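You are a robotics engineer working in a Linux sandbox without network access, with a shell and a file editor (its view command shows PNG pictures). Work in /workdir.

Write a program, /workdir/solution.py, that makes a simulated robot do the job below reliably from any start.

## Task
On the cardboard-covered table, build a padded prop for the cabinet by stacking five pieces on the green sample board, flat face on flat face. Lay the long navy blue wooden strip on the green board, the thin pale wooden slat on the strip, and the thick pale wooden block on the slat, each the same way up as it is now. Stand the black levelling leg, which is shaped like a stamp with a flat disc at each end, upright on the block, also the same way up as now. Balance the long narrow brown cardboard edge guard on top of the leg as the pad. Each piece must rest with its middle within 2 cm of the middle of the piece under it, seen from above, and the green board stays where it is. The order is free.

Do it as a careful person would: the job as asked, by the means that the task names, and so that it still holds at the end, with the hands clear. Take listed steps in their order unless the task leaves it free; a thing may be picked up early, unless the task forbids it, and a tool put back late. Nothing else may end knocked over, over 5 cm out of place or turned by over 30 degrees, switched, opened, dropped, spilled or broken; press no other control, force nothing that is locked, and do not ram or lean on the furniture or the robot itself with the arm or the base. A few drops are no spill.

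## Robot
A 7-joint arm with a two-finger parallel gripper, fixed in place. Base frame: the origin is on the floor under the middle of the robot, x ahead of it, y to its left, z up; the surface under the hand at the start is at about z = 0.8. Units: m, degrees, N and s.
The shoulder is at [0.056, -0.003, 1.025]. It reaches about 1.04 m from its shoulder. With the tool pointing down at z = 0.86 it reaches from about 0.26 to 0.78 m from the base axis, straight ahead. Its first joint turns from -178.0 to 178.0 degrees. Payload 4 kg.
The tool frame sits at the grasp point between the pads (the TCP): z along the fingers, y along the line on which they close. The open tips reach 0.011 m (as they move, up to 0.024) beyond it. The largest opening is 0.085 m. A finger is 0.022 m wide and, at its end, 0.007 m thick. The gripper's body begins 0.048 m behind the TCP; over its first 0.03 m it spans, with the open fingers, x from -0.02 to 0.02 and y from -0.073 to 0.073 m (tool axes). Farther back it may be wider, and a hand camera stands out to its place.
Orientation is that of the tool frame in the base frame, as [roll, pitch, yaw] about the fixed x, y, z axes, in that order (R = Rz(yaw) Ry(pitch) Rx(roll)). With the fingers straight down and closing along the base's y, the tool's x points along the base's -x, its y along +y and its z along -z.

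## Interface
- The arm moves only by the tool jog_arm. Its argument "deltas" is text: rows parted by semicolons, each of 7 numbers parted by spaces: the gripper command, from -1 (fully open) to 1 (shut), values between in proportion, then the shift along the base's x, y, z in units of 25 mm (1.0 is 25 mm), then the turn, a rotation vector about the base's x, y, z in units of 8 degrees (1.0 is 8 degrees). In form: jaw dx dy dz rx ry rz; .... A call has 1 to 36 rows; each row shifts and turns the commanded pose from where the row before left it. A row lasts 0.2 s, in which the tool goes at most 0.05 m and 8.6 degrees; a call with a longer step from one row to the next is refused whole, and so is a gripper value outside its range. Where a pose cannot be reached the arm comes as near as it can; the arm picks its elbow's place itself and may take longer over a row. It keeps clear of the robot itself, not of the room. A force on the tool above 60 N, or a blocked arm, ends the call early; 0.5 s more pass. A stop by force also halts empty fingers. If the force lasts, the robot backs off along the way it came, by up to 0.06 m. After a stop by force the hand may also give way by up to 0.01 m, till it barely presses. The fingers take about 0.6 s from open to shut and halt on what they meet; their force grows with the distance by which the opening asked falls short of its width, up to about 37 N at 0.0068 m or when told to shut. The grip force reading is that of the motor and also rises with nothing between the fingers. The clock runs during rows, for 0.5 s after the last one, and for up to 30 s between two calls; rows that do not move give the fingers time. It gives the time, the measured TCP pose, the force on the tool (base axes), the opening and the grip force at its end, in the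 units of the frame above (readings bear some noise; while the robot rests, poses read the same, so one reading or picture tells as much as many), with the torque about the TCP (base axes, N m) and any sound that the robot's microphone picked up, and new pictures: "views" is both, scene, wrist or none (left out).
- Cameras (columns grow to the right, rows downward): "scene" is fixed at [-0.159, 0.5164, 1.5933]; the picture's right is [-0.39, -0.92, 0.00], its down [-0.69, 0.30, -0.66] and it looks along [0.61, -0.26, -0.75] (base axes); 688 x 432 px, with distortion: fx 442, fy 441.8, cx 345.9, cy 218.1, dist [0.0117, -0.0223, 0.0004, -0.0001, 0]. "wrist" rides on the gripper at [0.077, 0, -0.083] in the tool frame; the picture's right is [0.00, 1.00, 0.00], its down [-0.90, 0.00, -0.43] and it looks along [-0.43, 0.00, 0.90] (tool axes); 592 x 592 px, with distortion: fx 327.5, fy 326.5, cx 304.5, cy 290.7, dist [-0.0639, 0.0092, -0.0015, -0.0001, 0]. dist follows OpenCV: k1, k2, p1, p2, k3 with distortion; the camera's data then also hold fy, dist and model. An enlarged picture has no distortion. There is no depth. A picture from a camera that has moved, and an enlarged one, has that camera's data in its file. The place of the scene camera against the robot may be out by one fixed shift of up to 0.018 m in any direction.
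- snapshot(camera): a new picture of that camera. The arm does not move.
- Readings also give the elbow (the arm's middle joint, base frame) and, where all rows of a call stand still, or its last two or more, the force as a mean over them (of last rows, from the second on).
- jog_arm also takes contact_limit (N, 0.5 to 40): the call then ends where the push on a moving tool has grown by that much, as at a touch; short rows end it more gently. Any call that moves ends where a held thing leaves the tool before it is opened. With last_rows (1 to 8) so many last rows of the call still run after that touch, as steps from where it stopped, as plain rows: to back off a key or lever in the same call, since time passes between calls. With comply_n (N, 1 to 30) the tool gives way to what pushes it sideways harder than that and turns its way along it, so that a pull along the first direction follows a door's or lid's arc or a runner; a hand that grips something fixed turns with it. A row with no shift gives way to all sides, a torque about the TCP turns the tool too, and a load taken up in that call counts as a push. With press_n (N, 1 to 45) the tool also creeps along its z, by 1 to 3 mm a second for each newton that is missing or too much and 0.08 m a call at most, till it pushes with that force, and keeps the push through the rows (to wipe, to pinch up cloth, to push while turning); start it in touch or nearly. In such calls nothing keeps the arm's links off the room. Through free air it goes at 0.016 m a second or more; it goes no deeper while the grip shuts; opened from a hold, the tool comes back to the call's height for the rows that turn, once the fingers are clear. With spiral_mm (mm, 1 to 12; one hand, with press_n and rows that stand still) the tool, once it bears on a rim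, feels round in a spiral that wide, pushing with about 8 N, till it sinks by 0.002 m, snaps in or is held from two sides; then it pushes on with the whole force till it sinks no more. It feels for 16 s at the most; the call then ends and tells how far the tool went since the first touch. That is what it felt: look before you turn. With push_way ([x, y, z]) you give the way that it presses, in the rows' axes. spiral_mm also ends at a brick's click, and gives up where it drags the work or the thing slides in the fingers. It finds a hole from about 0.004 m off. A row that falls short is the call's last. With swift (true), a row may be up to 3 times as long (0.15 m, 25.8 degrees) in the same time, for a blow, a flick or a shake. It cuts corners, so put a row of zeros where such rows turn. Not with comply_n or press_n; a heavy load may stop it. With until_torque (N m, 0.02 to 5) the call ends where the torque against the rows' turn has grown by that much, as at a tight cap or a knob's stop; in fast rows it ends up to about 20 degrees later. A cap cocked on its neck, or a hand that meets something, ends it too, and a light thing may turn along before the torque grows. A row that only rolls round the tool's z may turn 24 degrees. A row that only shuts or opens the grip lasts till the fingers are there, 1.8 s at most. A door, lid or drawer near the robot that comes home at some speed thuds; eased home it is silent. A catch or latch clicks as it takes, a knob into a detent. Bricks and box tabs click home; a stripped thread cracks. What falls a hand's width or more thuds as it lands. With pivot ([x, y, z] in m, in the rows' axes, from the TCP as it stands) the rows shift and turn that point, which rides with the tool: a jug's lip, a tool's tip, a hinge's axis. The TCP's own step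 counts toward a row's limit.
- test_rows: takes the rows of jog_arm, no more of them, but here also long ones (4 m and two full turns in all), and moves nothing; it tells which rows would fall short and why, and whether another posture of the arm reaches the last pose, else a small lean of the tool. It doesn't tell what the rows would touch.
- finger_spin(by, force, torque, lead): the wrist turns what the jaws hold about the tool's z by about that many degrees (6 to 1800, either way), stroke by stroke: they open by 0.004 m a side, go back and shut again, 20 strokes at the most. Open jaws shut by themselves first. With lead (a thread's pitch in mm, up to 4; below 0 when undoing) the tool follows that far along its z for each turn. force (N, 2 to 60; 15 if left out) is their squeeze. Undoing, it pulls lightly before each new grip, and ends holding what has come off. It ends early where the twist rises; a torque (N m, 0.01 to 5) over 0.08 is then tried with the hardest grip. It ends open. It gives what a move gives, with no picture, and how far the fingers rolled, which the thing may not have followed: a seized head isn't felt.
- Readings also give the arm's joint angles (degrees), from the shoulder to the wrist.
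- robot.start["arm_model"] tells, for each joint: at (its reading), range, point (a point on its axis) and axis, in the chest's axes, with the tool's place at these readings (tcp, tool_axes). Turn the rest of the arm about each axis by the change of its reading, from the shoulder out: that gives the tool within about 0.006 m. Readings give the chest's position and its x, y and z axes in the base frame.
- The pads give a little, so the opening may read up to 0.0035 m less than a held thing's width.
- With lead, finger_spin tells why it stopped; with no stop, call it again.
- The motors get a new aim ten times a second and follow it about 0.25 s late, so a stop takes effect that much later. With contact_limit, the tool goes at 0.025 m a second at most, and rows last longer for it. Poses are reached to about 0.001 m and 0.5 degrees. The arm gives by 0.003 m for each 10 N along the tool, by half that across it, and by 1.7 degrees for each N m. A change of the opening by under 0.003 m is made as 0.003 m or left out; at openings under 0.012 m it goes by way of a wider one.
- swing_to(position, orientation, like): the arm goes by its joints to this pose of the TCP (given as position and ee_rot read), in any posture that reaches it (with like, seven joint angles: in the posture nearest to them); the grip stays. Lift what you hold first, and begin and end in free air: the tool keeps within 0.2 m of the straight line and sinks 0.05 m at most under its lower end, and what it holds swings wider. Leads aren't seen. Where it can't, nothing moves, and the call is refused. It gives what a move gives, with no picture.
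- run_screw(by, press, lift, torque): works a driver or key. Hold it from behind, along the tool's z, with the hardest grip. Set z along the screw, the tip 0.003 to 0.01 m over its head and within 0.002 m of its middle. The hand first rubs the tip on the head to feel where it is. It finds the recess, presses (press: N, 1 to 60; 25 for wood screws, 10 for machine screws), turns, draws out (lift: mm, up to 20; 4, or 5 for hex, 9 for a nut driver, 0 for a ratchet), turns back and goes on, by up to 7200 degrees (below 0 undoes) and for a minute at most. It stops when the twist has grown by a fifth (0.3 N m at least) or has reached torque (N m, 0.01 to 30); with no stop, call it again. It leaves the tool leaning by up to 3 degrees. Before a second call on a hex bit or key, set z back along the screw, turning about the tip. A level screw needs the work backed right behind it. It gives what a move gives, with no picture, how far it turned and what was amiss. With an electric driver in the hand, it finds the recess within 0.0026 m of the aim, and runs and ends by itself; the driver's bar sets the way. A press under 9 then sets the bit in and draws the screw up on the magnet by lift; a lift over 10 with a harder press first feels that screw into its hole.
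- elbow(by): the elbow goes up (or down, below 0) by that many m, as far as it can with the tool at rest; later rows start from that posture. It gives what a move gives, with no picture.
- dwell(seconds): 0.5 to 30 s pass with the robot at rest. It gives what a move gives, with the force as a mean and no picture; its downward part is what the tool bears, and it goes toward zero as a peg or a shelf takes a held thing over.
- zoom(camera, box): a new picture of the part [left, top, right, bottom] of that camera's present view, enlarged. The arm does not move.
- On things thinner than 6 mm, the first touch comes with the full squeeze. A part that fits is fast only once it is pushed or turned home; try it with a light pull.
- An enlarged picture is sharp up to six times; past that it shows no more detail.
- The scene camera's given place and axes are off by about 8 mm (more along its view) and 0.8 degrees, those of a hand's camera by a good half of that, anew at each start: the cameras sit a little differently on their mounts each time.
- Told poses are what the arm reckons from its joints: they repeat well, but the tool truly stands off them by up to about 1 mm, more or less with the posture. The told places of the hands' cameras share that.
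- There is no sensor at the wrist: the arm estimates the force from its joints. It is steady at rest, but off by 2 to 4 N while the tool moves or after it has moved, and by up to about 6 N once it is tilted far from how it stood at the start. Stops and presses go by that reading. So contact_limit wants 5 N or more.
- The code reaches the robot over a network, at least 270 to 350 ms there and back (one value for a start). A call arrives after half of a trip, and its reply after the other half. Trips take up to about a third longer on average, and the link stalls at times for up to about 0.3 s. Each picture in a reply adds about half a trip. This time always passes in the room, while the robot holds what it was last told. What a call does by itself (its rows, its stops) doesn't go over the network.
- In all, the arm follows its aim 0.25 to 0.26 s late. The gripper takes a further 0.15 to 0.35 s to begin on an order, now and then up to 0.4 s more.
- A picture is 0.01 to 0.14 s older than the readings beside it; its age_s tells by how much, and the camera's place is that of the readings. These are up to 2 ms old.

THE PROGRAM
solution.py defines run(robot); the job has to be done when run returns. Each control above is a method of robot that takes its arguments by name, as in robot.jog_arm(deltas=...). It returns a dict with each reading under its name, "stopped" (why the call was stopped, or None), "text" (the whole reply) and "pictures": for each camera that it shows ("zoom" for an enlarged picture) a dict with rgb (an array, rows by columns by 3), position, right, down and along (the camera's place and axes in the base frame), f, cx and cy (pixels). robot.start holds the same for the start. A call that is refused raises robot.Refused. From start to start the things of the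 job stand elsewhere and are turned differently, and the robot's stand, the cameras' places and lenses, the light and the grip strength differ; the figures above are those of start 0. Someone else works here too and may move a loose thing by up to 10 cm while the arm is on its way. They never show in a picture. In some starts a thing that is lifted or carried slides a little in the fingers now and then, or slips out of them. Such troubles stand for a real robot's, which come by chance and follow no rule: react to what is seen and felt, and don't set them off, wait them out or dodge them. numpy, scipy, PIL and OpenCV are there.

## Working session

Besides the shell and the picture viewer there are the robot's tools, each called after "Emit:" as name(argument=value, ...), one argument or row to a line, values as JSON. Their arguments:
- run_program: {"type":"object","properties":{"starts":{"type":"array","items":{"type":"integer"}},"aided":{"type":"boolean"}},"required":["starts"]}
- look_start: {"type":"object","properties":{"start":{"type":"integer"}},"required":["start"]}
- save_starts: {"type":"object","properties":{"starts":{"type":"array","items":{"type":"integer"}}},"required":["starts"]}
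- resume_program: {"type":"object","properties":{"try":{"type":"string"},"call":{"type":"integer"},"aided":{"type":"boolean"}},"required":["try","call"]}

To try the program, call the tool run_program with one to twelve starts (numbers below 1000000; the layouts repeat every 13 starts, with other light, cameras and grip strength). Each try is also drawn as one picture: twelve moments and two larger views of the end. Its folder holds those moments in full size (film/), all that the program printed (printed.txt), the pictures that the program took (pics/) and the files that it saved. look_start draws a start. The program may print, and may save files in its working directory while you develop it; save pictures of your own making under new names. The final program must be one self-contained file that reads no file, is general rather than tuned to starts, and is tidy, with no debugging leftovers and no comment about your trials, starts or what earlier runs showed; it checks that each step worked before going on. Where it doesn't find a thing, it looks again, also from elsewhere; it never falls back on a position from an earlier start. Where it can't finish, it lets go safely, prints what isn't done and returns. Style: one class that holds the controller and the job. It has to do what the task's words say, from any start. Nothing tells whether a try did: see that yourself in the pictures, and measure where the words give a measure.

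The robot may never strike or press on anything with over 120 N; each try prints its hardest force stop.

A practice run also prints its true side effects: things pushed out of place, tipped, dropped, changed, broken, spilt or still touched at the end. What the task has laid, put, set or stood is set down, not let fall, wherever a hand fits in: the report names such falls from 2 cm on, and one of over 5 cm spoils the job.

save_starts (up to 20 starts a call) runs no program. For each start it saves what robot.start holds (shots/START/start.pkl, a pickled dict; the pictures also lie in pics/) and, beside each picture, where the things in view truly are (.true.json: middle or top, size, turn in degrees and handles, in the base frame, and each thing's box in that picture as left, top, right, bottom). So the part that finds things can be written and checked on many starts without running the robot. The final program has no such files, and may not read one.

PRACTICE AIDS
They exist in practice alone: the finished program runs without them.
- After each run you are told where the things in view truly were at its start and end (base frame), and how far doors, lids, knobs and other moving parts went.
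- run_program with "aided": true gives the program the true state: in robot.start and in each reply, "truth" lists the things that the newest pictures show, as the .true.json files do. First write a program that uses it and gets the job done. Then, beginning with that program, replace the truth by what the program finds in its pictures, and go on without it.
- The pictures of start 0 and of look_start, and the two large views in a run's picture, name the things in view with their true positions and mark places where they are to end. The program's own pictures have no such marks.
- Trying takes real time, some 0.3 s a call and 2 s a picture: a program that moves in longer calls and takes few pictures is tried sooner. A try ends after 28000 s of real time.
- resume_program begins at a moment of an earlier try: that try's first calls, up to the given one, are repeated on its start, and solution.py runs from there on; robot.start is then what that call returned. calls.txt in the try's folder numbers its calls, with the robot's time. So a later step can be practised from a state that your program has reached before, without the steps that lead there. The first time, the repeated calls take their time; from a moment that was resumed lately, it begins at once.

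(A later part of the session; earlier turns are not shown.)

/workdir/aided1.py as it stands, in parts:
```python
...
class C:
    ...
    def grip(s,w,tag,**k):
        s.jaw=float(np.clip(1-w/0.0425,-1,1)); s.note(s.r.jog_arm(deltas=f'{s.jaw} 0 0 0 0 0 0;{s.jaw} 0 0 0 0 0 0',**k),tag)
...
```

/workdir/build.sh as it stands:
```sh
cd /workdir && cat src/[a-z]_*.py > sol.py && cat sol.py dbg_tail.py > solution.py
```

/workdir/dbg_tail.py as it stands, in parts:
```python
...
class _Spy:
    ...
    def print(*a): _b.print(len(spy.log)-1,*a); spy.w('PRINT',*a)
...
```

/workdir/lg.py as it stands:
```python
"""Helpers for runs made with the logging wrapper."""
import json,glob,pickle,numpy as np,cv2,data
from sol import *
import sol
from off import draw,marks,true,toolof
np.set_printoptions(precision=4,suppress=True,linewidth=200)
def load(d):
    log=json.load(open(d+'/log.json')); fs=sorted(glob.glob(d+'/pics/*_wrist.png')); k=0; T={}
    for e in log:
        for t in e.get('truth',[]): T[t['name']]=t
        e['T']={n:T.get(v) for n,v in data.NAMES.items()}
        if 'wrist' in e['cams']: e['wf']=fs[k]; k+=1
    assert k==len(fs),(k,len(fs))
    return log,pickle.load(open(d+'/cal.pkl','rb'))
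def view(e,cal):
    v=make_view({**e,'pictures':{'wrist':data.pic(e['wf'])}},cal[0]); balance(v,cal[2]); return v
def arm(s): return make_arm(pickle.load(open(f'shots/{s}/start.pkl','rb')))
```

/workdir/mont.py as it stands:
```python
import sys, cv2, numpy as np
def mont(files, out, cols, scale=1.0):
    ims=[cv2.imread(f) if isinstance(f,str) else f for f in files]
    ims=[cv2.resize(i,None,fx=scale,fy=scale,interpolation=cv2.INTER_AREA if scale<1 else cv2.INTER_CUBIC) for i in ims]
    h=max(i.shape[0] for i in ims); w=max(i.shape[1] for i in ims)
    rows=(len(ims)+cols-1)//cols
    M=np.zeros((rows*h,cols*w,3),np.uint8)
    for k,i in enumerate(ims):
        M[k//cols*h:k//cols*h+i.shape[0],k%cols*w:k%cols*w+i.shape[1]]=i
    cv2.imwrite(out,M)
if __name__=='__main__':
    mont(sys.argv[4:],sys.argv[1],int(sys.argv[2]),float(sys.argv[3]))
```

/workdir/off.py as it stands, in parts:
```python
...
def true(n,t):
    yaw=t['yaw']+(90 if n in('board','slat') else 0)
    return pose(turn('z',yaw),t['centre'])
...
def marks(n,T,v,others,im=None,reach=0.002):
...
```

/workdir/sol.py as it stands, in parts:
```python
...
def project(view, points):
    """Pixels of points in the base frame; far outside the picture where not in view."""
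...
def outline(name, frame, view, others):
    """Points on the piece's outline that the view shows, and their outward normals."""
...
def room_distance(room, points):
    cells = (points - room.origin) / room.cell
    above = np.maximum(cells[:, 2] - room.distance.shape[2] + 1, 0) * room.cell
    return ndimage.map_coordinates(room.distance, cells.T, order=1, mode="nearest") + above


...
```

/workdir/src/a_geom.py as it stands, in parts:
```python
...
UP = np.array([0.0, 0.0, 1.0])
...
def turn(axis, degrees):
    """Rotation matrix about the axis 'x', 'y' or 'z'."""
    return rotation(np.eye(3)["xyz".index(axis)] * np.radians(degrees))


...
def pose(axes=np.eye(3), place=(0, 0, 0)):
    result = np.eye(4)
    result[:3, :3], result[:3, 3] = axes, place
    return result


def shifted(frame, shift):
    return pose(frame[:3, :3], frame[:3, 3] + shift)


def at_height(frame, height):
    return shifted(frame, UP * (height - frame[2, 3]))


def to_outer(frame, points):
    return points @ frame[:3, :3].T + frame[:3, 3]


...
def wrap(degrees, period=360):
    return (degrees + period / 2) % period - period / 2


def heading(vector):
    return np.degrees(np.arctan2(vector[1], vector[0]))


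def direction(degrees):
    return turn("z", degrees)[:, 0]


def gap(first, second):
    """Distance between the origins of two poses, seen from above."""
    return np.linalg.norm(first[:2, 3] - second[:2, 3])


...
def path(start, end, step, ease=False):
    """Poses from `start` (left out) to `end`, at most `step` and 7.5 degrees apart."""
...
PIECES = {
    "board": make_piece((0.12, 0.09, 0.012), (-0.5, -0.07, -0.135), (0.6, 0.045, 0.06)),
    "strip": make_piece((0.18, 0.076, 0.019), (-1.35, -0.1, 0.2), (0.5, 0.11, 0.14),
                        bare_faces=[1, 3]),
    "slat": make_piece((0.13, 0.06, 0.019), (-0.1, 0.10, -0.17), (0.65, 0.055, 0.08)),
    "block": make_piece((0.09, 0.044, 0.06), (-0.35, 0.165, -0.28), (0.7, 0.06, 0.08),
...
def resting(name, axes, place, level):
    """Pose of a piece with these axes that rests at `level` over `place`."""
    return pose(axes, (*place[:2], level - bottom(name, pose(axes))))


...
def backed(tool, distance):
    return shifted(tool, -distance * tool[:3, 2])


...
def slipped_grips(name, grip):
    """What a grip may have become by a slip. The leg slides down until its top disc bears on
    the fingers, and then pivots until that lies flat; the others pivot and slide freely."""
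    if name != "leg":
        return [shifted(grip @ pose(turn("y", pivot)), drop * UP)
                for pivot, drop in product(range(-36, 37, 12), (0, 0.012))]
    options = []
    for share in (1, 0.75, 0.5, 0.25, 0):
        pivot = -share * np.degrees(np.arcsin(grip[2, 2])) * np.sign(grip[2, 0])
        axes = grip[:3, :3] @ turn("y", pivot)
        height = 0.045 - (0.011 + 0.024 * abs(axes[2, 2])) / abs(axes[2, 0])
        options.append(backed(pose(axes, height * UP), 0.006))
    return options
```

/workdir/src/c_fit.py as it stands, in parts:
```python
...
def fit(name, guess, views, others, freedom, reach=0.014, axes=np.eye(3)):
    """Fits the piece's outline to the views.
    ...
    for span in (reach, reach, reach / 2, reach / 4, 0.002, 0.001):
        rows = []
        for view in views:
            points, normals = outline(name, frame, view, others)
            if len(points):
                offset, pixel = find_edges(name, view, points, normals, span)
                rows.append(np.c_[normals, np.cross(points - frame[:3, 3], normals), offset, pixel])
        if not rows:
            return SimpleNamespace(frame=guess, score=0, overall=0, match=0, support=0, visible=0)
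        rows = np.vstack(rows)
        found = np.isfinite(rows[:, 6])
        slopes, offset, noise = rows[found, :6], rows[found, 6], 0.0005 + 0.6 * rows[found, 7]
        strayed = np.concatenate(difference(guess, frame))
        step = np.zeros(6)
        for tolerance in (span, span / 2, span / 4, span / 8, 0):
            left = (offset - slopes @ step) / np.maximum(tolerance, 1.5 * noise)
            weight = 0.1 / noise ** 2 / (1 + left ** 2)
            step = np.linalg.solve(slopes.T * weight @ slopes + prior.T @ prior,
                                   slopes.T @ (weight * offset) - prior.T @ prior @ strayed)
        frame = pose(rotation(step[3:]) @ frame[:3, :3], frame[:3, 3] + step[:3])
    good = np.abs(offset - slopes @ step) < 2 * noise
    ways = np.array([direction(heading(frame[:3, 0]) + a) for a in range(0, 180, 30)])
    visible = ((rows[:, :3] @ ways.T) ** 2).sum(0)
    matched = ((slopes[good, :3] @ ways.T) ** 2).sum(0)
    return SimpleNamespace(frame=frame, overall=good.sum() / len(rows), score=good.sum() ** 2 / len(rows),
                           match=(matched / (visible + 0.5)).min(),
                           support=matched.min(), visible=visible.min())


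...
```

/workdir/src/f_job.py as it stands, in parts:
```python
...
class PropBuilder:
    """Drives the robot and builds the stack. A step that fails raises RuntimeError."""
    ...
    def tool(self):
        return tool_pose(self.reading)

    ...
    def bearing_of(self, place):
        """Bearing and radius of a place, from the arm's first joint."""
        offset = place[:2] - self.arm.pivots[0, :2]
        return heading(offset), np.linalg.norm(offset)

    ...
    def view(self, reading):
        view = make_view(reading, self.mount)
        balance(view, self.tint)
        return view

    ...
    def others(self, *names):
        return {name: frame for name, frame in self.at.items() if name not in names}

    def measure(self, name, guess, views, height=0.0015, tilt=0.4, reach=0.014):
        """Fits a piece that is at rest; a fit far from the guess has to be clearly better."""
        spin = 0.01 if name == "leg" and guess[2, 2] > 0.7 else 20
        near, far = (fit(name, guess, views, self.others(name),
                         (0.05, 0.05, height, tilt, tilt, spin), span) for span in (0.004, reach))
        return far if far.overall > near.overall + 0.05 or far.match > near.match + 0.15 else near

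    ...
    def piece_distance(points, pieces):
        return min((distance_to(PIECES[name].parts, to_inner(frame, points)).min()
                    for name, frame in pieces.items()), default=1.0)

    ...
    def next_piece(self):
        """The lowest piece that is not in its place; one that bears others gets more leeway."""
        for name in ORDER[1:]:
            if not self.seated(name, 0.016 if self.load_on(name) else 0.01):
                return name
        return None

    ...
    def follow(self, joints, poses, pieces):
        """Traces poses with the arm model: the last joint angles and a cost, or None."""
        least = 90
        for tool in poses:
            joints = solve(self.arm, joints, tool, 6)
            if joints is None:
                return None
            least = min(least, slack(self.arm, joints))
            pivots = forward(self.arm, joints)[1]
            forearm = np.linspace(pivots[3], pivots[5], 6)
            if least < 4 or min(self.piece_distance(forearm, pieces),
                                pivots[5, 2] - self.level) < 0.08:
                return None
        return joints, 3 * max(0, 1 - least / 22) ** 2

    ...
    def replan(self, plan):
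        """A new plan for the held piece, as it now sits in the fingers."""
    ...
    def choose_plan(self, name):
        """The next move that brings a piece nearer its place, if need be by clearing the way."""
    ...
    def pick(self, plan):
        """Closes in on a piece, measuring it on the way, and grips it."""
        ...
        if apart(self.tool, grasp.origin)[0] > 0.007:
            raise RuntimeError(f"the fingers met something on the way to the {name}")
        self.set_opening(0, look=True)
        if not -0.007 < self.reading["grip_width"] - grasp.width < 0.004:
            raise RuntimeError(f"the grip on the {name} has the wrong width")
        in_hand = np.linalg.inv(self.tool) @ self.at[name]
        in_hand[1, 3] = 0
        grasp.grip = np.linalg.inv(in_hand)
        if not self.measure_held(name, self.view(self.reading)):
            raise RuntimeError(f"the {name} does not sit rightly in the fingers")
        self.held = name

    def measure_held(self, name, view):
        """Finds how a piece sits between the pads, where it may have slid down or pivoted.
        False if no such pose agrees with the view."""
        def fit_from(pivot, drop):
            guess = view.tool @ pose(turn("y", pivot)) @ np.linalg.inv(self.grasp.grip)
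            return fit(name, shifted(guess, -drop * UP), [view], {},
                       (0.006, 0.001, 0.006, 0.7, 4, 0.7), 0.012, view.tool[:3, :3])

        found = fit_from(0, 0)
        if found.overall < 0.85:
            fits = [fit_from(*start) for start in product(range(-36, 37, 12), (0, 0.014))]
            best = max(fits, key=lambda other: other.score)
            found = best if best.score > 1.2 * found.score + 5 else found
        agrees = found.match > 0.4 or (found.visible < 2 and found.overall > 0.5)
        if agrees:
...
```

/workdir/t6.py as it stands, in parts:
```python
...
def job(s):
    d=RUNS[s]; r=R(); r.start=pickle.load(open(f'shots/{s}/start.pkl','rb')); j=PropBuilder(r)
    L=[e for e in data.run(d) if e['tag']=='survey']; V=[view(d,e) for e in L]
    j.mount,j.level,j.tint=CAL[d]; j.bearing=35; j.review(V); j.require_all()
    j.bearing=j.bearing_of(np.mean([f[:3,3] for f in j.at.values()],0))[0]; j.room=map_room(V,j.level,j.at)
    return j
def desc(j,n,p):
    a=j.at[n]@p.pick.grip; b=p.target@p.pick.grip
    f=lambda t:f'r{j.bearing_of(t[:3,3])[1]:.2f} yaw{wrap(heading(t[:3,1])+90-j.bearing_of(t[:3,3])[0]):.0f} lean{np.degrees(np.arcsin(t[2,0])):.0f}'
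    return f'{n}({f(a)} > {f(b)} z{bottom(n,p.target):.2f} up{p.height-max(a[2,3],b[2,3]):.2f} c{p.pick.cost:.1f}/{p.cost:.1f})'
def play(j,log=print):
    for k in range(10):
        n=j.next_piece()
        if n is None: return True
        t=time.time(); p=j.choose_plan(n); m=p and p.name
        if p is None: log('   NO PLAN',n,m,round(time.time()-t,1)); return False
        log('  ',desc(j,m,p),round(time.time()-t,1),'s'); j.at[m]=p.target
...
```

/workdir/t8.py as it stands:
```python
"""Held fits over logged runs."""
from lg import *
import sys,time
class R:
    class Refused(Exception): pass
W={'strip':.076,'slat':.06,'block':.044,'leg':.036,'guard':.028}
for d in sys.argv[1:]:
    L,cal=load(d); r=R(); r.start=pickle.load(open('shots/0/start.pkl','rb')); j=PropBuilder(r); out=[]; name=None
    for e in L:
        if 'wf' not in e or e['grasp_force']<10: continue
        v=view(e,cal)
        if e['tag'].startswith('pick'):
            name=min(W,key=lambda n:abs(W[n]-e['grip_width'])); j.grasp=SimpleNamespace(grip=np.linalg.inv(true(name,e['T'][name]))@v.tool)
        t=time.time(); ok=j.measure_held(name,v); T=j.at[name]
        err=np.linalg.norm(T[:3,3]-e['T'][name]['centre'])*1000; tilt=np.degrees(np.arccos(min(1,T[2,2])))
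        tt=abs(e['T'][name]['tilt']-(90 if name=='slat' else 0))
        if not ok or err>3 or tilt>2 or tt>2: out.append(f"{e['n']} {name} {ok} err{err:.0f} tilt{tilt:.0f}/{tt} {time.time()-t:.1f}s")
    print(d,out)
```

```bash
cd /workdir && python3 - <<'EOF'
def sub(f,old,new):
    s=open(f).read(); assert s.count(old)==1,(f,old); open(f,'w').write(s.replace(old,new))
sub('src/a_geom.py','''    options = []
    for share in (1, 0.75, 0.5, 0.25, 0):''','''    options, short = [], -grip[:2, 3] @ grip[:2, 2] / (grip[:2, 2] @ grip[:2, 2])
    for share in (1, 0.75, 0.5, 0.25, 0):''')
sub('src/a_geom.py','backed(pose(axes, height * UP), 0.006))\n    return options','backed(pose(axes, height * UP), short))\n    return options')
sub('src/f_job.py','''        def fit_from(pivot, drop):
            guess = view.tool @ pose(turn("y", pivot)) @ np.linalg.inv(self.grasp.grip)
            return fit(name, shifted(guess, -drop * UP), [view], {},
                       (0.006, 0.001, 0.006, 0.7, 4, 0.7), 0.012, view.tool[:3, :3])

        found = fit_from(0, 0)
        if found.overall < 0.85:
            fits = [fit_from(*start) for start in product(range(-36, 37, 12), (0, 0.014))]
            best = max(fits, key=lambda other: other.score)
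            found = best if best.score > 1.2 * found.score + 5 else found
''','''        def fit_from(grip):
            slide, pivot = (0.003, 1.5) if name == "leg" else (0.006, 4)
            return fit(name, view.tool @ np.linalg.inv(grip), [view], {},
                       (slide, 0.001, slide, 0.7, pivot, 0.7), 2 * slide, view.tool[:3, :3])

        found = fit_from(self.grasp.grip)
        if found.overall < 0.8 or found.match < 0.4:
            best = max(map(fit_from, slipped_grips(name, self.grasp.grip)),
                       key=lambda other: other.overall + other.match)
            found = best if best.overall + best.match > found.overall + found.match + 0.3 else found
''')
sub('src/c_fit.py',' score=good.sum() ** 2 / len(rows),','')
sub('src/c_fit.py',' score=0,','')
EOF
sh build.sh; python3 t8.py runs/009_start*; cat > t9.py <<'EOF'
"""Held fits from a perturbed grip."""
from lg import *
import sys,time
class R:
    class Refused(Exception): pass
W={'strip':.076,'slat':.06,'block':.044,'leg':.036,'guard':.028}
res={}
for d in sys.argv[1:]:
    L,cal=load(d); r=R(); r.start=pickle.load(open('shots/0/start.pkl','rb')); j=PropBuilder(r)
    for e in L:
        if 'wf' not in e or e['grasp_force']<10 or not e['tag'].startswith('carry') or abs(e['T'][min(W,key=lambda n:abs(W[n]-e['grip_width']))]['tilt']%90)>2: continue
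        v=view(e,cal); name=min(W,key=lambda n:abs(W[n]-e['grip_width'])); T=true(name,e['T'][name]); g=np.linalg.inv(T)@v.tool
        for piv,drop,along in ([(0,.004,0),(0,.007,0),(5,.004,0)] if name=='leg' else [(0,.007,0),(0,.014,0),(0,0,.008),(0,0,-.015),(8,.003,0),(-18,.005,0),(18,.005,0),(30,.005,0)]):
            j.grasp=SimpleNamespace(grip=shifted(g,[along,0,-drop])@pose(turn('y',piv)))
            ok=j.measure_held(name,v); F=j.at[name]
            res.setdefault((name,piv,drop,along),[]).append((ok,np.linalg.norm(F[:3,3]-T[:3,3])*1000,np.degrees(np.arccos(min(1,F[2,2])))))
for k,a in res.items():
    a=np.array(a); bad=(a[:,0]>0)&((a[:,1]>4)|(a[:,2]>3)); print(k,len(a),'ok',int(a[:,0].sum()),'wrong',bad.sum(),a[bad,1:].max(0).round(0) if bad.any() else '')
EOF
python3 t9.py runs/009_start*
```

```text
runs/009_start1 []
runs/009_start10 ['37 slat True err3 tilt0/0 0.0s']
runs/009_start11 []
runs/009_start12 []
runs/009_start2 []
runs/009_start3 ['89 leg True err3 tilt7/0 0.1s', '91 leg True err8 tilt5/1 0.1s']
runs/009_start4 []
runs/009_start5 ['67 leg True err2 tilt24/24 0.0s', '72 leg True err2 tilt23/24 0.0s', '75 leg True err2 tilt24/24 0.0s', '78 leg True err2 tilt27/27 0.0s', '81 leg True err2 tilt26/27 0.0s']
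runs/009_start6 []
runs/009_start7 []
runs/009_start8 []
runs/009_start9 []
('strip', 0, 0.007, 0) 20 ok 20 wrong 0 
('strip', 0, 0.014, 0) 20 ok 20 wrong 0 
('strip', 0, 0, 0.008) 20 ok 20 wrong 0 
('strip', 0, 0, -0.015) 20 ok 14 wrong 0 
('strip', 8, 0.003, 0) 20 ok 20 wrong 0 
('strip', -18, 0.005, 0) 20 ok 20 wrong 0 
('strip', 18, 0.005, 0) 20 ok 20 wrong 1 [4. 4.]
('strip', 30, 0.005, 0) 20 ok 20 wrong 0 
('slat', 0, 0.007, 0) 12 ok 12 wrong 0 
('slat', 0, 0.014, 0) 12 ok 12 wrong 0 
('slat', 0, 0, 0.008) 12 ok 12 wrong 0 
('slat', 0, 0, -0.015) 12 ok 12 wrong 0 
('slat', 8, 0.003, 0) 12 ok 12 wrong 0 
('slat', -18, 0.005, 0) 12 ok 12 wrong 6 [6. 6.]
('slat', 18, 0.005, 0) 12 ok 12 wrong 0 
('slat', 30, 0.005, 0) 12 ok 12 wrong 0 
('block', 0, 0.007, 0) 17 ok 17 wrong 0 
('block', 0, 0.014, 0) 17 ok 17 wrong 0 
('block', 0, 0, 0.008) 17 ok 17 wrong 0 
('block', 0, 0, -0.015) 17 ok 17 wrong 1 [2. 4.]
('block', 8, 0.003, 0) 17 ok 17 wrong 0 
('block', -18, 0.005, 0) 17 ok 17 wrong 0 
('block', 18, 0.005, 0) 17 ok 17 wrong 0 
('block', 30, 0.005, 0) 17 ok 17 wrong 0 
('leg', 0, 0.004, 0) 11 ok 11 wrong 0 
('leg', 0, 0.007, 0) 11 ok 11 wrong 1 [4. 1.]
('leg', 5, 0.004, 0) 11 ok 9 wrong 9 [ 7. 10.]
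('guard', 0, 0.007, 0) 12 ok 12 wrong 1 [4. 2.]
('guard', 0, 0.014, 0) 12 ok 12 wrong 10 [8. 4.]
('guard', 0, 0, 0.008) 12 ok 10 wrong 9 [8. 2.]
('guard', 0, 0, -0.015) 12 ok 6 wrong 6 [15.  2.]
('guard', 8, 0.003, 0) 12 ok 11 wrong 9 [5. 4.]
('guard', -18, 0.005, 0) 12 ok 12 wrong 8 [6. 7.]
('guard', 18, 0.005, 0) 12 ok 8 wrong 6 [11. 10.]
('guard', 30, 0.005, 0) 12 ok 12 wrong 7 [5. 4.]
```

```bash
cd /workdir && python3 - <<'EOF'
def sub(f,old,new):
    s=open(f).read(); assert s.count(old)==1,(f,old); open(f,'w').write(s.replace(old,new))
sub('src/f_job.py','''            slide, pivot = (0.003, 1.5) if name == "leg" else (0.006, 4)
            return fit(name, view.tool @ np.linalg.inv(grip), [view], {},
                       (slide, 0.001, slide, 0.7, pivot, 0.7), 2 * slide, view.tool[:3, :3])
''','''            freedom = (0.007, 0.001, 0.007, 0.7, 0.7 if name == "leg" else 5, 0.7)
            return fit(name, view.tool @ np.linalg.inv(grip), [view], {}, freedom,
                       axes=view.tool[:3, :3])
''')
EOF
sh build.sh; python3 t8.py runs/009_start*; python3 t9.py runs/009_start* | grep -v 'wrong 0'
cat > t10.py <<'EOF'
"""Offline: replanning with a hanging leg; plans for fallen pieces."""
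from t6 import *
import copy
for s in map(int,sys.argv[1:]):
    j=job(s); out=[]
    while j.next_piece()!='leg':
        p=j.choose_plan(j.next_piece()); j.at[p.name]=p.target
    p=j.choose_plan('leg')
    if p.name!='leg': j.at[p.name]=p.target; p=j.choose_plan('leg')
    print('layout',s,desc(j,'leg',p)); base=dict(j.at)
    start=j.at['leg']@p.pick.grip; end=p.target@p.pick.grip; q=p.pick.joints
    way=path(start,at_height(start,p.height),0.03); way2=path(way[-1],at_height(end,p.height),0.03)
    for tag,poses in(('lifted',way),('above',way+way2)):
        qq=j.follow(q,poses,j.others('leg'))[0]
        j.grasp=SimpleNamespace(**vars(p.pick)); j.grasp.grip=slipped_grips('leg',p.pick.grip)[0]; j.held='leg'
        j.at['leg']=poses[-1]@np.linalg.inv(j.grasp.grip); j.reading={'joint angles':np.degrees(qq)}
        t=time.time()
        try: print('   ',tag,desc(j,'leg',j.replan(p)),round(time.time()-t,1))
        except RuntimeError as e: print('   ',tag,e)
        j.at=dict(base)
EOF
for s in 0 1 2 3 4 5 6 7 8 9 10 11 12; do echo $s; done | xargs -P 4 -n 1 sh -c 'python3 t10.py $0 > /tmp/o$0.txt 2>&1'; for s in 0 1 2 3 4 5 6 7 8 9 10 11 12; do cat /tmp/o$s.txt; done; nproc
```

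```text
runs/009_start1 []
runs/009_start10 ['37 slat True err3 tilt0/0 0.0s']
runs/009_start11 []
runs/009_start12 []
runs/009_start2 []
runs/009_start3 ['89 leg True err2 tilt6/0 0.1s', '91 leg True err7 tilt5/1 0.0s']
runs/009_start4 []
runs/009_start5 ['67 leg True err1 tilt24/24 0.1s', '72 leg True err2 tilt23/24 0.0s', '75 leg True err1 tilt24/24 0.0s', '78 leg True err2 tilt27/27 0.0s', '81 leg True err2 tilt26/27 0.0s']
runs/009_start6 []
runs/009_start7 []
runs/009_start8 ['73 guard True err3 tilt0/0 0.0s']
runs/009_start9 []
('block', -18, 0.005, 0) 17 ok 17 wrong 1 [ 9. 17.]
('block', 18, 0.005, 0) 17 ok 17 wrong 3 [3. 6.]
('leg', 5, 0.004, 0) 11 ok 11 wrong 11 [8. 5.]
('guard', 0, 0.014, 0) 12 ok 12 wrong 10 [8. 4.]
('guard', 0, 0, 0.008) 12 ok 10 wrong 8 [8. 1.]
('guard', 0, 0, -0.015) 12 ok 6 wrong 5 [15.  2.]
('guard', 8, 0.003, 0) 12 ok 11 wrong 6 [5. 3.]
('guard', -18, 0.005, 0) 12 ok 12 wrong 8 [6. 7.]
('guard', 18, 0.005, 0) 12 ok 9 wrong 8 [11.  8.]
('guard', 30, 0.005, 0) 12 ok 11 wrong 5 [9. 7.]
layout 0 leg(r0.76 yaw12 lean66 > r0.37 yaw-67 lean66 z0.91 up0.03 c0.5/1.3)
    lifted leg(r0.76 yaw12 lean66 > r0.37 yaw-67 lean90 z0.91 up0.03 c0.5/1.2) 0.1
    above leg(r0.37 yaw-67 lean66 > r0.37 yaw-67 lean90 z0.91 up0.03 c0.5/0.8) 0.0
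layout 1 leg(r0.81 yaw12 lean66 > r0.40 yaw78 lean66 z0.91 up0.03 c0.5/0.9)
    lifted leg(r0.81 yaw12 lean66 > r0.40 yaw-58 lean90 z0.91 up0.03 c0.5/1.1) 0.1
    above leg(r0.40 yaw78 lean66 > r0.40 yaw48 lean90 z0.91 up0.03 c0.5/3.0) 0.4
layout 2 leg(r0.73 yaw-3 lean66 > r0.42 yaw-71 lean66 z0.91 up0.03 c0.1/0.7)
    lifted leg(r0.73 yaw-3 lean66 > r0.42 yaw-71 lean90 z0.91 up0.03 c0.1/0.7) 0.1
    above leg(r0.42 yaw-71 lean66 > r0.42 yaw-71 lean90 z0.91 up0.03 c0.1/0.4) 0.0
layout 3 leg(r0.79 yaw-3 lean66 > r0.45 yaw-65 lean66 z0.91 up0.03 c0.0/0.5)
    lifted leg(r0.79 yaw-3 lean66 > r0.45 yaw-65 lean90 z0.91 up0.03 c0.0/0.6) 0.2
    above leg(r0.45 yaw-65 lean66 > r0.45 yaw-65 lean90 z0.91 up0.03 c0.0/0.3) 0.0
layout 4 leg(r0.73 yaw-3 lean66 > r0.35 yaw-79 lean66 z0.91 up0.03 c0.1/0.7)
    lifted leg(r0.73 yaw-3 lean66 > r0.35 yaw-64 lean90 z0.91 up0.03 c0.1/0.7) 0.0
    above leg(r0.35 yaw-79 lean66 > r0.35 yaw-79 lean90 z0.91 up0.03 c0.1/0.4) 0.0
layout 5 leg(r0.78 yaw-3 lean66 > r0.40 yaw-71 lean66 z0.91 up0.03 c0.0/0.5)
    lifted leg(r0.78 yaw-3 lean66 > r0.40 yaw-71 lean90 z0.91 up0.03 c0.0/0.5) 0.1
    above leg(r0.40 yaw-71 lean66 > r0.40 yaw-71 lean90 z0.91 up0.03 c0.0/0.3) 0.0
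layout 6 leg(r0.68 yaw27 lean66 > r0.51 yaw57 lean66 z0.91 up0.03 c0.7/0.9)
    lifted leg(r0.68 yaw27 lean66 > r0.51 yaw57 lean90 z0.91 up0.03 c0.7/1.9) 0.2
    above leg(r0.51 yaw57 lean66 > r0.51 yaw42 lean90 z0.91 up0.03 c0.7/1.5) 0.0
layout 7 leg(r0.74 yaw-4 lean66 > r0.38 yaw-64 lean66 z0.91 up0.03 c0.1/0.5)
    lifted leg(r0.74 yaw-4 lean66 > r0.38 yaw-64 lean90 z0.91 up0.03 c0.1/0.5) 0.0
    above leg(r0.38 yaw-64 lean66 > r0.38 yaw-64 lean90 z0.91 up0.03 c0.1/0.4) 0.0
layout 8 leg(r0.79 yaw-3 lean66 > r0.40 yaw-65 lean66 z0.91 up0.03 c0.0/0.4)
    lifted leg(r0.79 yaw-3 lean66 > r0.40 yaw-65 lean90 z0.91 up0.03 c0.0/0.5) 0.0
    above leg(r0.40 yaw-65 lean66 > r0.40 yaw-65 lean90 z0.91 up0.03 c0.0/0.3) 0.0
layout 9 leg(r0.74 yaw11 lean66 > r0.36 yaw-68 lean66 z0.91 up0.03 c0.4/1.1)
    lifted leg(r0.74 yaw11 lean66 > r0.36 yaw-68 lean90 z0.91 up0.03 c0.4/1.2) 0.2
    above leg(r0.36 yaw-68 lean66 > r0.36 yaw-68 lean90 z0.91 up0.03 c0.4/0.7) 0.0
layout 10 leg(r0.77 yaw-4 lean66 > r0.42 yaw-60 lean66 z0.91 up0.03 c0.0/0.5)
    lifted leg(r0.77 yaw-4 lean66 > r0.42 yaw91 lean90 z0.91 up0.03 c0.0/0.7) 0.0
    above leg(r0.42 yaw-60 lean66 > r0.41 yaw-60 lean90 z0.91 up0.03 c0.0/0.3) 0.0
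layout 11 leg(r0.77 yaw-3 lean66 > r0.41 yaw-64 lean66 z0.91 up0.03 c0.1/0.5)
    lifted leg(r0.77 yaw-3 lean66 > r0.41 yaw-64 lean90 z0.91 up0.03 c0.1/0.5) 0.0
    above leg(r0.41 yaw-64 lean66 > r0.41 yaw-64 lean90 z0.91 up0.03 c0.1/0.3) 0.0
layout 12 leg(r0.73 yaw-3 lean66 > r0.35 yaw-67 lean66 z0.91 up0.03 c0.2/0.6)
    lifted leg(r0.73 yaw-3 lean66 > r0.35 yaw-67 lean90 z0.91 up0.03 c0.2/0.7) 0.0
    above leg(r0.35 yaw-67 lean66 > r0.35 yaw-67 lean90 z0.91 up0.03 c0.2/0.4) 0.0
2
```

```bash
cd /workdir && cat > /tmp/a.py <<'EOF'
import sys; sys.path.insert(0,'/workdir')
from lg import *
from mont import mont
L,cal=load('runs/009_start3'); ims=[]
for n in (84,86,89):
    e=L[n]; v=view(e,cal); T=true('leg',e['T']['leg'])
    ims.append(marks('leg',T,v,{},cv2.convertScaleAbs(v.rgb[:,:,::-1],alpha=3),0.008)[120:560,100:500])
    p,nr=outline('leg',T,v,{}); u=project(v,p); i=u[:,1].argmin(); x,y=u[i].round().astype(int)
    print(n,[tuple(v.rgb[y+k,x]) for k in range(-6,22,4)]); print(v.colour[y-6:y+22:4,x].round(2).tolist())
mont(ims,'v/a.png',3,1.2)
EOF
python3 /tmp/a.py | sed 's/np.uint8//g' | cut -c1-420
```

```text
84 [((89), (67), (46)), ((82), (63), (43)), ((66), (56), (44)), ((47), (48), (46)), ((46), (47), (46)), ((48), (47), (46)), ((46), (46), (46))]
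[[-0.7900000214576721, 0.25, -0.30000001192092896], [-0.8399999737739563, 0.23000000417232513, -0.30000001192092896], [-0.949999988079071, 0.14000000059604645, -0.17000000178813934], [-1.059999942779541, -0.0, -0.009999999776482582], [-1.0700000524520874, -0.009999999776482582, -0.0], [-1.0800000429153442, 0.009999999776482582, -0.0], [-1.090000033378601, 0.0, 0.009999999776482582]]
86 [((67), (51), (33)), ((62), (46), (31)), ((56), (42), (27)), ((42), (41), (39)), ((40), (41), (40)), ((42), (42), (40)), ((41), (41), (39))]
[[-0.9200000166893005, 0.23000000417232513, -0.3100000023841858], [-1.0199999809265137, 0.23999999463558197, -0.30000001192092896], [-1.059999942779541, 0.23999999463558197, -0.28999999165534973], [-1.090000033378601, 0.029999999329447746, -0.029999999329447746], [-1.090000033378601, -0.0, 0.0], [-1.0800000429153442, 0.0, -0.009999999776482582], [-1.090000033378601, 0.009999999776482582, -0.0]]
89 [((48), (34), (22)), ((46), (34), (22)), ((42), (31), (19)), ((40), (39), (38)), ((40), (40), (39)), ((38), (37), (37)), ((40), (40), (40))]
[[-1.2100000381469727, 0.25, -0.28999999165534973], [-1.2400000095367432, 0.23999999463558197, -0.28999999165534973], [-1.2999999523162842, 0.23000000417232513, -0.30000001192092896], [-1.1100000143051147, 0.019999999552965164, -0.019999999552965164], [-1.1100000143051147, -0.0, -0.0], [-1.149999976158142, 0.019999999552965164, 0.019999999552965164], [-1.1200000047683716, 0.009999999776482582, 0.009999999776482582]]
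```

View /workdir/v/a.png

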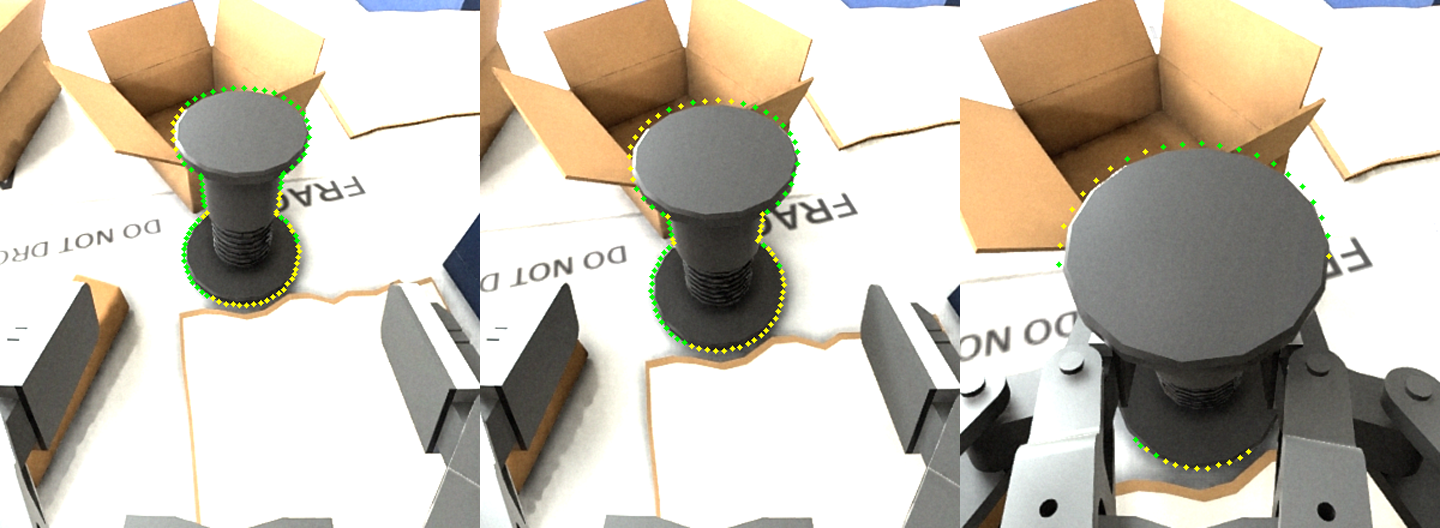

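```bash
cd /workdir && python3 - <<'EOF'
def sub(f,old,new):
    s=open(f).read(); assert s.count(old)==1,(f,old); open(f,'w').write(s.replace(old,new))
sub('src/f_job.py','''        if found.overall < 0.8 or found.match < 0.4:''','''        if self.held and (found.overall < 0.8 or found.match < 0.4):''')
sub('t8.py',"        t=time.time(); ok=","        j.held=None if e['tag'].startswith('pick') else name\n        t=time.time(); ok=")
sub('t9.py',"            ok=j.measure_held","            j.held=name; ok=j.measure_held")
EOF
sh build.sh; python3 t8.py runs/009_start* | grep -v '\[\]'
cat > t11.py <<'EOF'
"""At-rest fits in logged pick / after-place views, from noisy guesses."""
from lg import *
import sys,re
class R:
    class Refused(Exception): pass
res={}; rng=np.random.default_rng(0)
for d in sys.argv[1:]:
    L,cal=load(d); r=R(); r.start=pickle.load(open('shots/0/start.pkl','rb')); j=PropBuilder(r)
    lines=open(d+'/trace.txt').read().split('\n'); who={}
    for a,b in zip(lines,lines[1:]):
        if a[:1].isdigit() and b.strip().startswith('fit'): who[int(a.split()[0])]=b.split()[1]
    for e in L:
        if 'wf' not in e or e['tag'] not in('pick/move','move') or e['n'] not in who: continue
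        v=view(e,cal); name=who[e['n']]; j.at={n:true(n,t) for n,t in e['T'].items() if t}; T=j.at[name]
        for mm in (2,5,10):
            g=shifted(T,direction(rng.uniform(0,360))*mm/1000); f=j.measure(name,g,[v])
            res.setdefault((name,e['tag'],mm),[]).append((gap(f.frame,T)*1000,f.match))
for k,a in sorted(res.items()):
    a=np.array(a); print(k,len(a),'err',np.sort(a[:,0])[-3:].round(1),'match',np.sort(a[:,1])[:3].round(2))
EOF
python3 t11.py runs/009_start*
```

```text
runs/009_start10 ['37 slat True err3 tilt0/0 0.0s']
runs/009_start3 ['89 leg False err0 tilt0/0 0.0s']
runs/009_start5 ['67 leg True err1 tilt24/24 0.0s', '72 leg True err2 tilt23/24 0.0s', '75 leg True err1 tilt24/24 0.0s', '78 leg True err2 tilt27/27 0.0s', '81 leg True err2 tilt26/27 0.0s']
runs/009_start8 ['73 guard True err3 tilt0/0 0.0s']
('block', 'move', 2) 17 err [1.9 2.7 3.6] match [0.6  0.71 0.73]
('block', 'move', 5) 17 err [1.7 2.7 3.5] match [0.59 0.71 0.73]
('block', 'move', 10) 17 err [1.9 2.5 2.7] match [0.69 0.71 0.71]
('block', 'pick/move', 2) 36 err [2.1 2.2 2.3] match [0.93 0.98 0.98]
('block', 'pick/move', 5) 36 err [2.1 2.2 2.3] match [0.93 0.98 0.98]
('block', 'pick/move', 10) 36 err [2.1 2.2 2.3] match [0.91 0.98 0.98]
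('guard', 'move', 2) 11 err [1.5 1.7 1.9] match [0.95 0.95 0.95]
('guard', 'move', 5) 11 err [1.5 1.7 1.9] match [0.95 0.95 0.95]
('guard', 'move', 10) 11 err [1.5 1.7 1.9] match [0.95 0.95 0.95]
('guard', 'pick/move', 2) 27 err [2.8 2.8 3.4] match [0.   0.   0.86]
('guard', 'pick/move', 5) 27 err [3.4 4.8 5. ] match [0.   0.   0.86]
('guard', 'pick/move', 10) 27 err [3.6 6.6 6.9] match [0. 0. 0.]
('leg', 'move', 2) 11 err [1.2 1.3 1.4] match [0.93 0.93 0.95]
('leg', 'move', 5) 11 err [1.2 1.3 1.4] match [0.93 0.93 0.95]
('leg', 'move', 10) 11 err [1.2 1.3 1.4] match [0.93 0.93 0.95]
('leg', 'pick/move', 2) 26 err [1.9 3.3 3.7] match [0.59 0.59 0.6 ]
('leg', 'pick/move', 5) 26 err [2.  3.3 5.5] match [0.59 0.6  0.63]
('leg', 'pick/move', 10) 26 err [3.2 4.2 5.5] match [0.54 0.63 0.67]
('slat', 'move', 2) 12 err [1.7 2.  2. ] match [0.96 0.98 0.98]
('slat', 'move', 5) 12 err [1.7 2.  2. ] match [0.92 0.95 0.96]
('slat', 'move', 10) 12 err [1.7 2.  2. ] match [0.92 0.94 0.95]
('slat', 'pick/move', 2) 24 err [1.6 1.8 2.2] match [0.72 0.86 0.9 ]
('slat', 'pick/move', 5) 24 err [1.8 1.8 2.2] match [0.54 0.75 0.86]
('slat', 'pick/move', 10) 24 err [1.6 1.8 2.2] match [0.72 0.82 0.9 ]
('strip', 'move', 2) 12 err [1.1 1.2 2.4] match [0.96 0.97 0.97]
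('strip', 'move', 5) 12 err [1.1 1.2 2.4] match [0.96 0.97 0.97]
('strip', 'move', 10) 12 err [1.1 1.2 2.4] match [0.96 0.97 0.97]
('strip', 'pick/move', 2) 24 err [1.7 1.7 2.1] match [0.9  0.92 0.93]
('strip', 'pick/move', 5) 24 err [1.7 1.7 2.1] match [0.9  0.92 0.93]
('strip', 'pick/move', 10) 24 err [1.7 1.7 2.1] match [0.9  0.92 0.93]
```

```bash
cd /workdir && python3 - <<'EOF'
def sub(f,old,new):
    s=open(f).read(); assert s.count(old)==1,(f,old); open(f,'w').write(s.replace(old,new))
sub('src/f_job.py','''        if not self.measure_held(name, self.view(self.reading)):
''','''        if not self.measure_held(name, self.view(self.reading)) and name != "leg":
''')
EOF
sh build.sh; cat > t12.py <<'EOF'
"""Offline: plans for fallen pieces."""
from t6 import *
name=sys.argv[1]
for s in map(int,sys.argv[2:]):
    j=job(s); rng=np.random.default_rng(s)
    while True:
        p=j.choose_plan(j.next_piece())
        if p.name==name and j.next_piece()==name: break
        j.at[p.name]=p.target
    base=dict(j.at)
    for k in range(4):
        while True:
            j.at=dict(base); c=base[name if k<2 else 'board'][:3,3]+direction(rng.uniform(0,360))*rng.uniform(0.0 if k<2 else 0.1,0.08 if k<2 else 0.18)
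            st=turn('y',93.6) if name=='leg' else turn('x',90)
            T=resting(name,turn('z',rng.uniform(0,360))@st,c,j.level); P=to_outer(T,PIECES[name].points)
            if j.piece_distance(P,j.others(name))>0.002 and room_distance(j.room,P).min()>0 and np.linalg.norm(c[:2])>0.33: break
        j.at[name]=T; out=[]; t=time.time(); ok=play(j,lambda *a:out.append(a[1] if 'NO' not in a[0] else 'NOPLAN'))
        b,r=j.bearing_of(c)
        print(s,k,ok,f'r{r:.2f} axis{wrap(heading(T[:3,2])-b):.0f}',round(time.time()-t),'s',*[o for o in out if not o.startswith('guard')][:3] if name=='leg' else [o for o in out if not o.startswith(('guard','leg'))][:3],flush=True)
EOF
(python3 t12.py leg 0 1 2 3 4 5 6 > /tmp/o1.txt 2>&1 & python3 t12.py block 0 1 2 3 4 > /tmp/o2.txt 2>&1; wait); cut -c1-220 /tmp/o1.txt /tmp/o2.txt
```

```text
0 0 False r0.74 axis-31 1 s NOPLAN
0 1 True r0.70 axis150 1 s leg(r0.69 yaw-31 lean28 > r0.37 yaw116 lean-66 z0.91 up0.05 c0.0/0.9)
0 2 True r0.50 axis-11 1 s leg(r0.52 yaw-10 lean-14 > r0.38 yaw-79 lean80 z0.91 up0.05 c0.7/1.6)
0 3 False r0.42 axis-34 1 s NOPLAN
1 0 False r0.77 axis-7 1 s NOPLAN
1 1 False r0.85 axis50 1 s NOPLAN
1 2 False r0.50 axis-66 1 s NOPLAN
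1 3 True r0.50 axis165 1 s leg(r0.49 yaw-15 lean20 > r0.40 yaw115 lean-74 z0.91 up0.05 c0.9/2.2)
2 0 True r0.69 axis12 2 s leg(r0.71 yaw12 lean22 > r0.60 yaw29 lean22 z0.80 up0.03 c2.5/3.0) leg(r0.60 yaw29 lean-2 > r0.42 yaw-66 lean88 z0.91 up0.05 c1.3/2.1)
2 1 True r0.72 axis106 3 s leg(r0.71 yaw104 lean-14 > r0.62 yaw60 lean80 z0.80 up0.05 c3.4/7.4) leg(r0.62 yaw-48 lean66 > r0.42 yaw-68 lean66 z0.91 up0.03 c1.0/1.3)
2 2 True r0.30 axis-105 2 s leg(r0.29 yaw78 lean28 > r0.42 yaw115 lean-66 z0.91 up0.05 c0.6/1.8)
2 3 True r0.36 axis98 1 s leg(r0.36 yaw95 lean-28 > r0.42 yaw-65 lean66 z0.91 up0.05 c0.0/1.1)
3 0 True r0.81 axis-127 3 s leg(r0.80 yaw-126 lean-36 > r0.65 yaw-60 lean58 z0.80 up0.05 c2.8/4.9) leg(r0.65 yaw-63 lean66 > r0.45 yaw-60 lean66 z0.91 up0.03 c1.3/1.5)
3 1 False r0.79 axis99 1 s NOPLAN
3 2 True r0.40 axis-147 1 s leg(r0.39 yaw35 lean2 > r0.45 yaw122 lean-88 z0.91 up0.05 c1.4/2.1)
3 3 True r0.54 axis-150 1 s leg(r0.53 yaw31 lean28 > r0.45 yaw107 lean-66 z0.91 up0.05 c2.0/2.8)
4 0 False r0.73 axis-90 1 s NOPLAN
4 1 True r0.68 axis124 2 s leg(r0.67 yaw-57 lean36 > r0.35 yaw-104 lean-58 z0.91 up0.05 c0.4/1.1)
4 2 True r0.31 axis-71 0 s leg(r0.32 yaw112 lean20 > r0.35 yaw105 lean-74 z0.91 up0.05 c0.5/1.2)
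4 3 True r0.38 axis-91 0 s leg(r0.38 yaw92 lean28 > r0.35 yaw105 lean-66 z0.91 up0.05 c0.0/0.7)
5 0 True r0.76 axis143 1 s leg(r0.74 yaw142 lean-28 > r0.40 yaw82 lean66 z0.91 up0.03 c0.0/0.6)
5 1 False r0.79 axis91 1 s NOPLAN
5 2 True r0.39 axis-111 1 s leg(r0.38 yaw71 lean20 > r0.40 yaw110 lean-74 z0.91 up0.05 c0.4/1.1)
5 3 True r0.53 axis-40 1 s leg(r0.54 yaw142 lean14 > r0.40 yaw110 lean-80 z0.91 up0.05 c1.5/2.4)
6 0 True r0.66 axis96 2 s leg(r0.66 yaw-85 lean-10 > r0.37 yaw-62 lean-10 z0.80 up0.05 c2.7/3.4) leg(r0.37 yaw117 lean-28 > r0.51 yaw69 lean66 z0.91 up0.05 c0.1/0.9)
6 1 True r0.66 axis-150 1 s leg(r0.65 yaw-149 lean-28 > r0.51 yaw-82 lean66 z0.91 up0.03 c0.6/1.2)
6 2 None r0.69 axis-57 13 s leg(r0.70 yaw-56 lean10 > r0.66 yaw-29 lean10 z0.80 up0.03 c1.9/2.4) leg(r0.66 yaw-29 lean-2 > r0.66 yaw-29 lean-2 z0.80 up0.03 c1.3/1.6) leg(r0.66 yaw-29 lean-2 > r0.66 yaw-29 lean-2 z0.80 up
6 3 True r0.56 axis93 1 s leg(r0.56 yaw-89 lean2 > r0.51 yaw-126 lean-88 z0.91 up0.05 c3.9/4.6)
0 0 True r0.56 axis-134 3 s block(r0.55 yaw136 lean-30 > r0.56 yaw91 lean60 z0.80 up0.05 c1.7/2.4) block(r0.54 yaw0 lean24 > r0.37 yaw96 lean-66 z0.85 up0.07 c1.3/2.3)
0 1 True r0.55 axis-98 3 s block(r0.54 yaw172 lean-30 > r0.56 yaw91 lean60 z0.80 up0.05 c3.9/5.7) block(r0.54 yaw0 lean24 > r0.37 yaw96 lean-66 z0.85 up0.07 c1.3/2.3)
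0 2 False r0.42 axis-124 2 s NOPLAN
0 3 True r0.52 axis112 5 s block(r0.53 yaw21 lean-15 > r0.59 yaw61 lean75 z0.80 up0.05 c2.5/4.2) block(r0.58 yaw-30 lean12 > r0.37 yaw96 lean-78 z0.85 up0.07 c0.7/4.2)
1 0 True r0.47 axis-60 4 s block(r0.46 yaw-150 lean-30 > r0.53 yaw-91 lean60 z0.80 up0.05 c2.6/3.4) block(r0.54 yaw0 lean-15 > r0.40 yaw91 lean75 z0.85 up0.05 c1.3/3.4)
1 1 None r0.56 axis44 15 s block(r0.56 yaw-45 lean-15 > r0.56 yaw-91 lean75 z0.80 up0.05 c0.8/2.9) block(r0.56 yaw0 lean0 > r0.56 yaw0 lean0 z0.80 up0.03 c0.0/0.1) block(r0.56 yaw0 lean0 > r0.56 yaw0 lean0 z0.80 up0.03 c
1 2 False r0.39 axis82 1 s NOPLAN
1 3 False r0.54 axis68 2 s NOPLAN
2 0 True r0.40 axis158 4 s block(r0.40 yaw67 lean-15 > r0.38 yaw-91 lean75 z0.80 up0.05 c0.8/3.0) block(r0.39 yaw0 lean-15 > r0.42 yaw-85 lean75 z0.85 up0.07 c0.8/3.7)
2 1 True r0.43 axis131 5 s block(r0.43 yaw40 lean-15 > r0.38 yaw-91 lean75 z0.80 up0.05 c3.3/5.3) block(r0.39 yaw0 lean-15 > r0.42 yaw-85 lean75 z0.85 up0.07 c0.8/3.7)
2 2 True r0.33 axis-30 5 s block(r0.33 yaw60 lean-15 > r0.38 yaw-91 lean75 z0.80 up0.07 c0.8/4.1) block(r0.37 yaw0 lean12 > r0.41 yaw111 lean-78 z0.85 up0.07 c0.7/5.6)
2 3 True r0.31 axis33 5 s block(r0.31 yaw-56 lean-15 > r0.38 yaw-91 lean75 z0.80 up0.05 c0.8/2.7) block(r0.39 yaw0 lean-15 > r0.42 yaw-85 lean75 z0.85 up0.07 c0.8/3.7)
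3 0 True r0.46 axis140 4 s block(r0.46 yaw49 lean-30 > r0.43 yaw61 lean60 z0.80 up0.05 c1.7/2.4) block(r0.43 yaw-30 lean12 > r0.44 yaw119 lean-78 z0.85 up0.07 c0.7/5.5)
3 1 True r0.43 axis6 4 s block(r0.43 yaw-83 lean-30 > r0.44 yaw-92 lean60 z0.80 up0.05 c1.7/2.3) block(r0.45 yaw0 lean-15 > r0.44 yaw-61 lean75 z0.85 up0.07 c0.8/3.6)
3 2 True r0.40 axis123 4 s block(r0.40 yaw33 lean-30 > r0.43 yaw61 lean60 z0.80 up0.05 c1.7/2.4) block(r0.43 yaw-30 lean12 > r0.44 yaw119 lean-78 z0.85 up0.07 c0.7/5.5)
3 3 True r0.54 axis120 5 s block(r0.53 yaw-150 lean-45 > r0.44 yaw-92 lean45 z0.80 up0.10 c5.1/6.5) block(r0.43 yaw0 lean12 > r0.44 yaw119 lean-78 z0.85 up0.07 c0.7/5.4)
4 0 True r0.53 axis-119 6 s block(r0.53 yaw151 lean-15 > r0.65 yaw61 lean75 z0.80 up0.05 c0.8/3.0) block(r0.64 yaw-31 lean24 > r0.35 yaw-84 lean-66 z0.85 up0.07 c1.3/4.2)
4 1 None r0.55 axis21 17 s block(r0.55 yaw-68 lean-30 > r0.61 yaw-61 lean60 z0.80 up0.05 c1.7/2.4) block(r0.62 yaw-150 lean-0 > r0.62 yaw-150 lean-0 z0.80 up0.03 c0.0/0.2) block(r0.62 yaw-150 lean-0 > r0.62 yaw-150 lean-
4 2 True r0.33 axis-155 6 s block(r0.33 yaw115 lean-15 > r0.64 yaw30 lean75 z0.80 up0.05 c1.1/4.6) block(r0.65 yaw119 lean-15 > r0.35 yaw96 lean75 z0.85 up0.07 c0.8/4.1)
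4 3 True r0.31 axis-161 4 s block(r0.31 yaw109 lean-15 > r0.41 yaw91 lean75 z0.80 up0.05 c1.4/3.5) block(r0.40 yaw0 lean12 > r0.35 yaw100 lean-78 z0.85 up0.07 c0.7/5.5)
```

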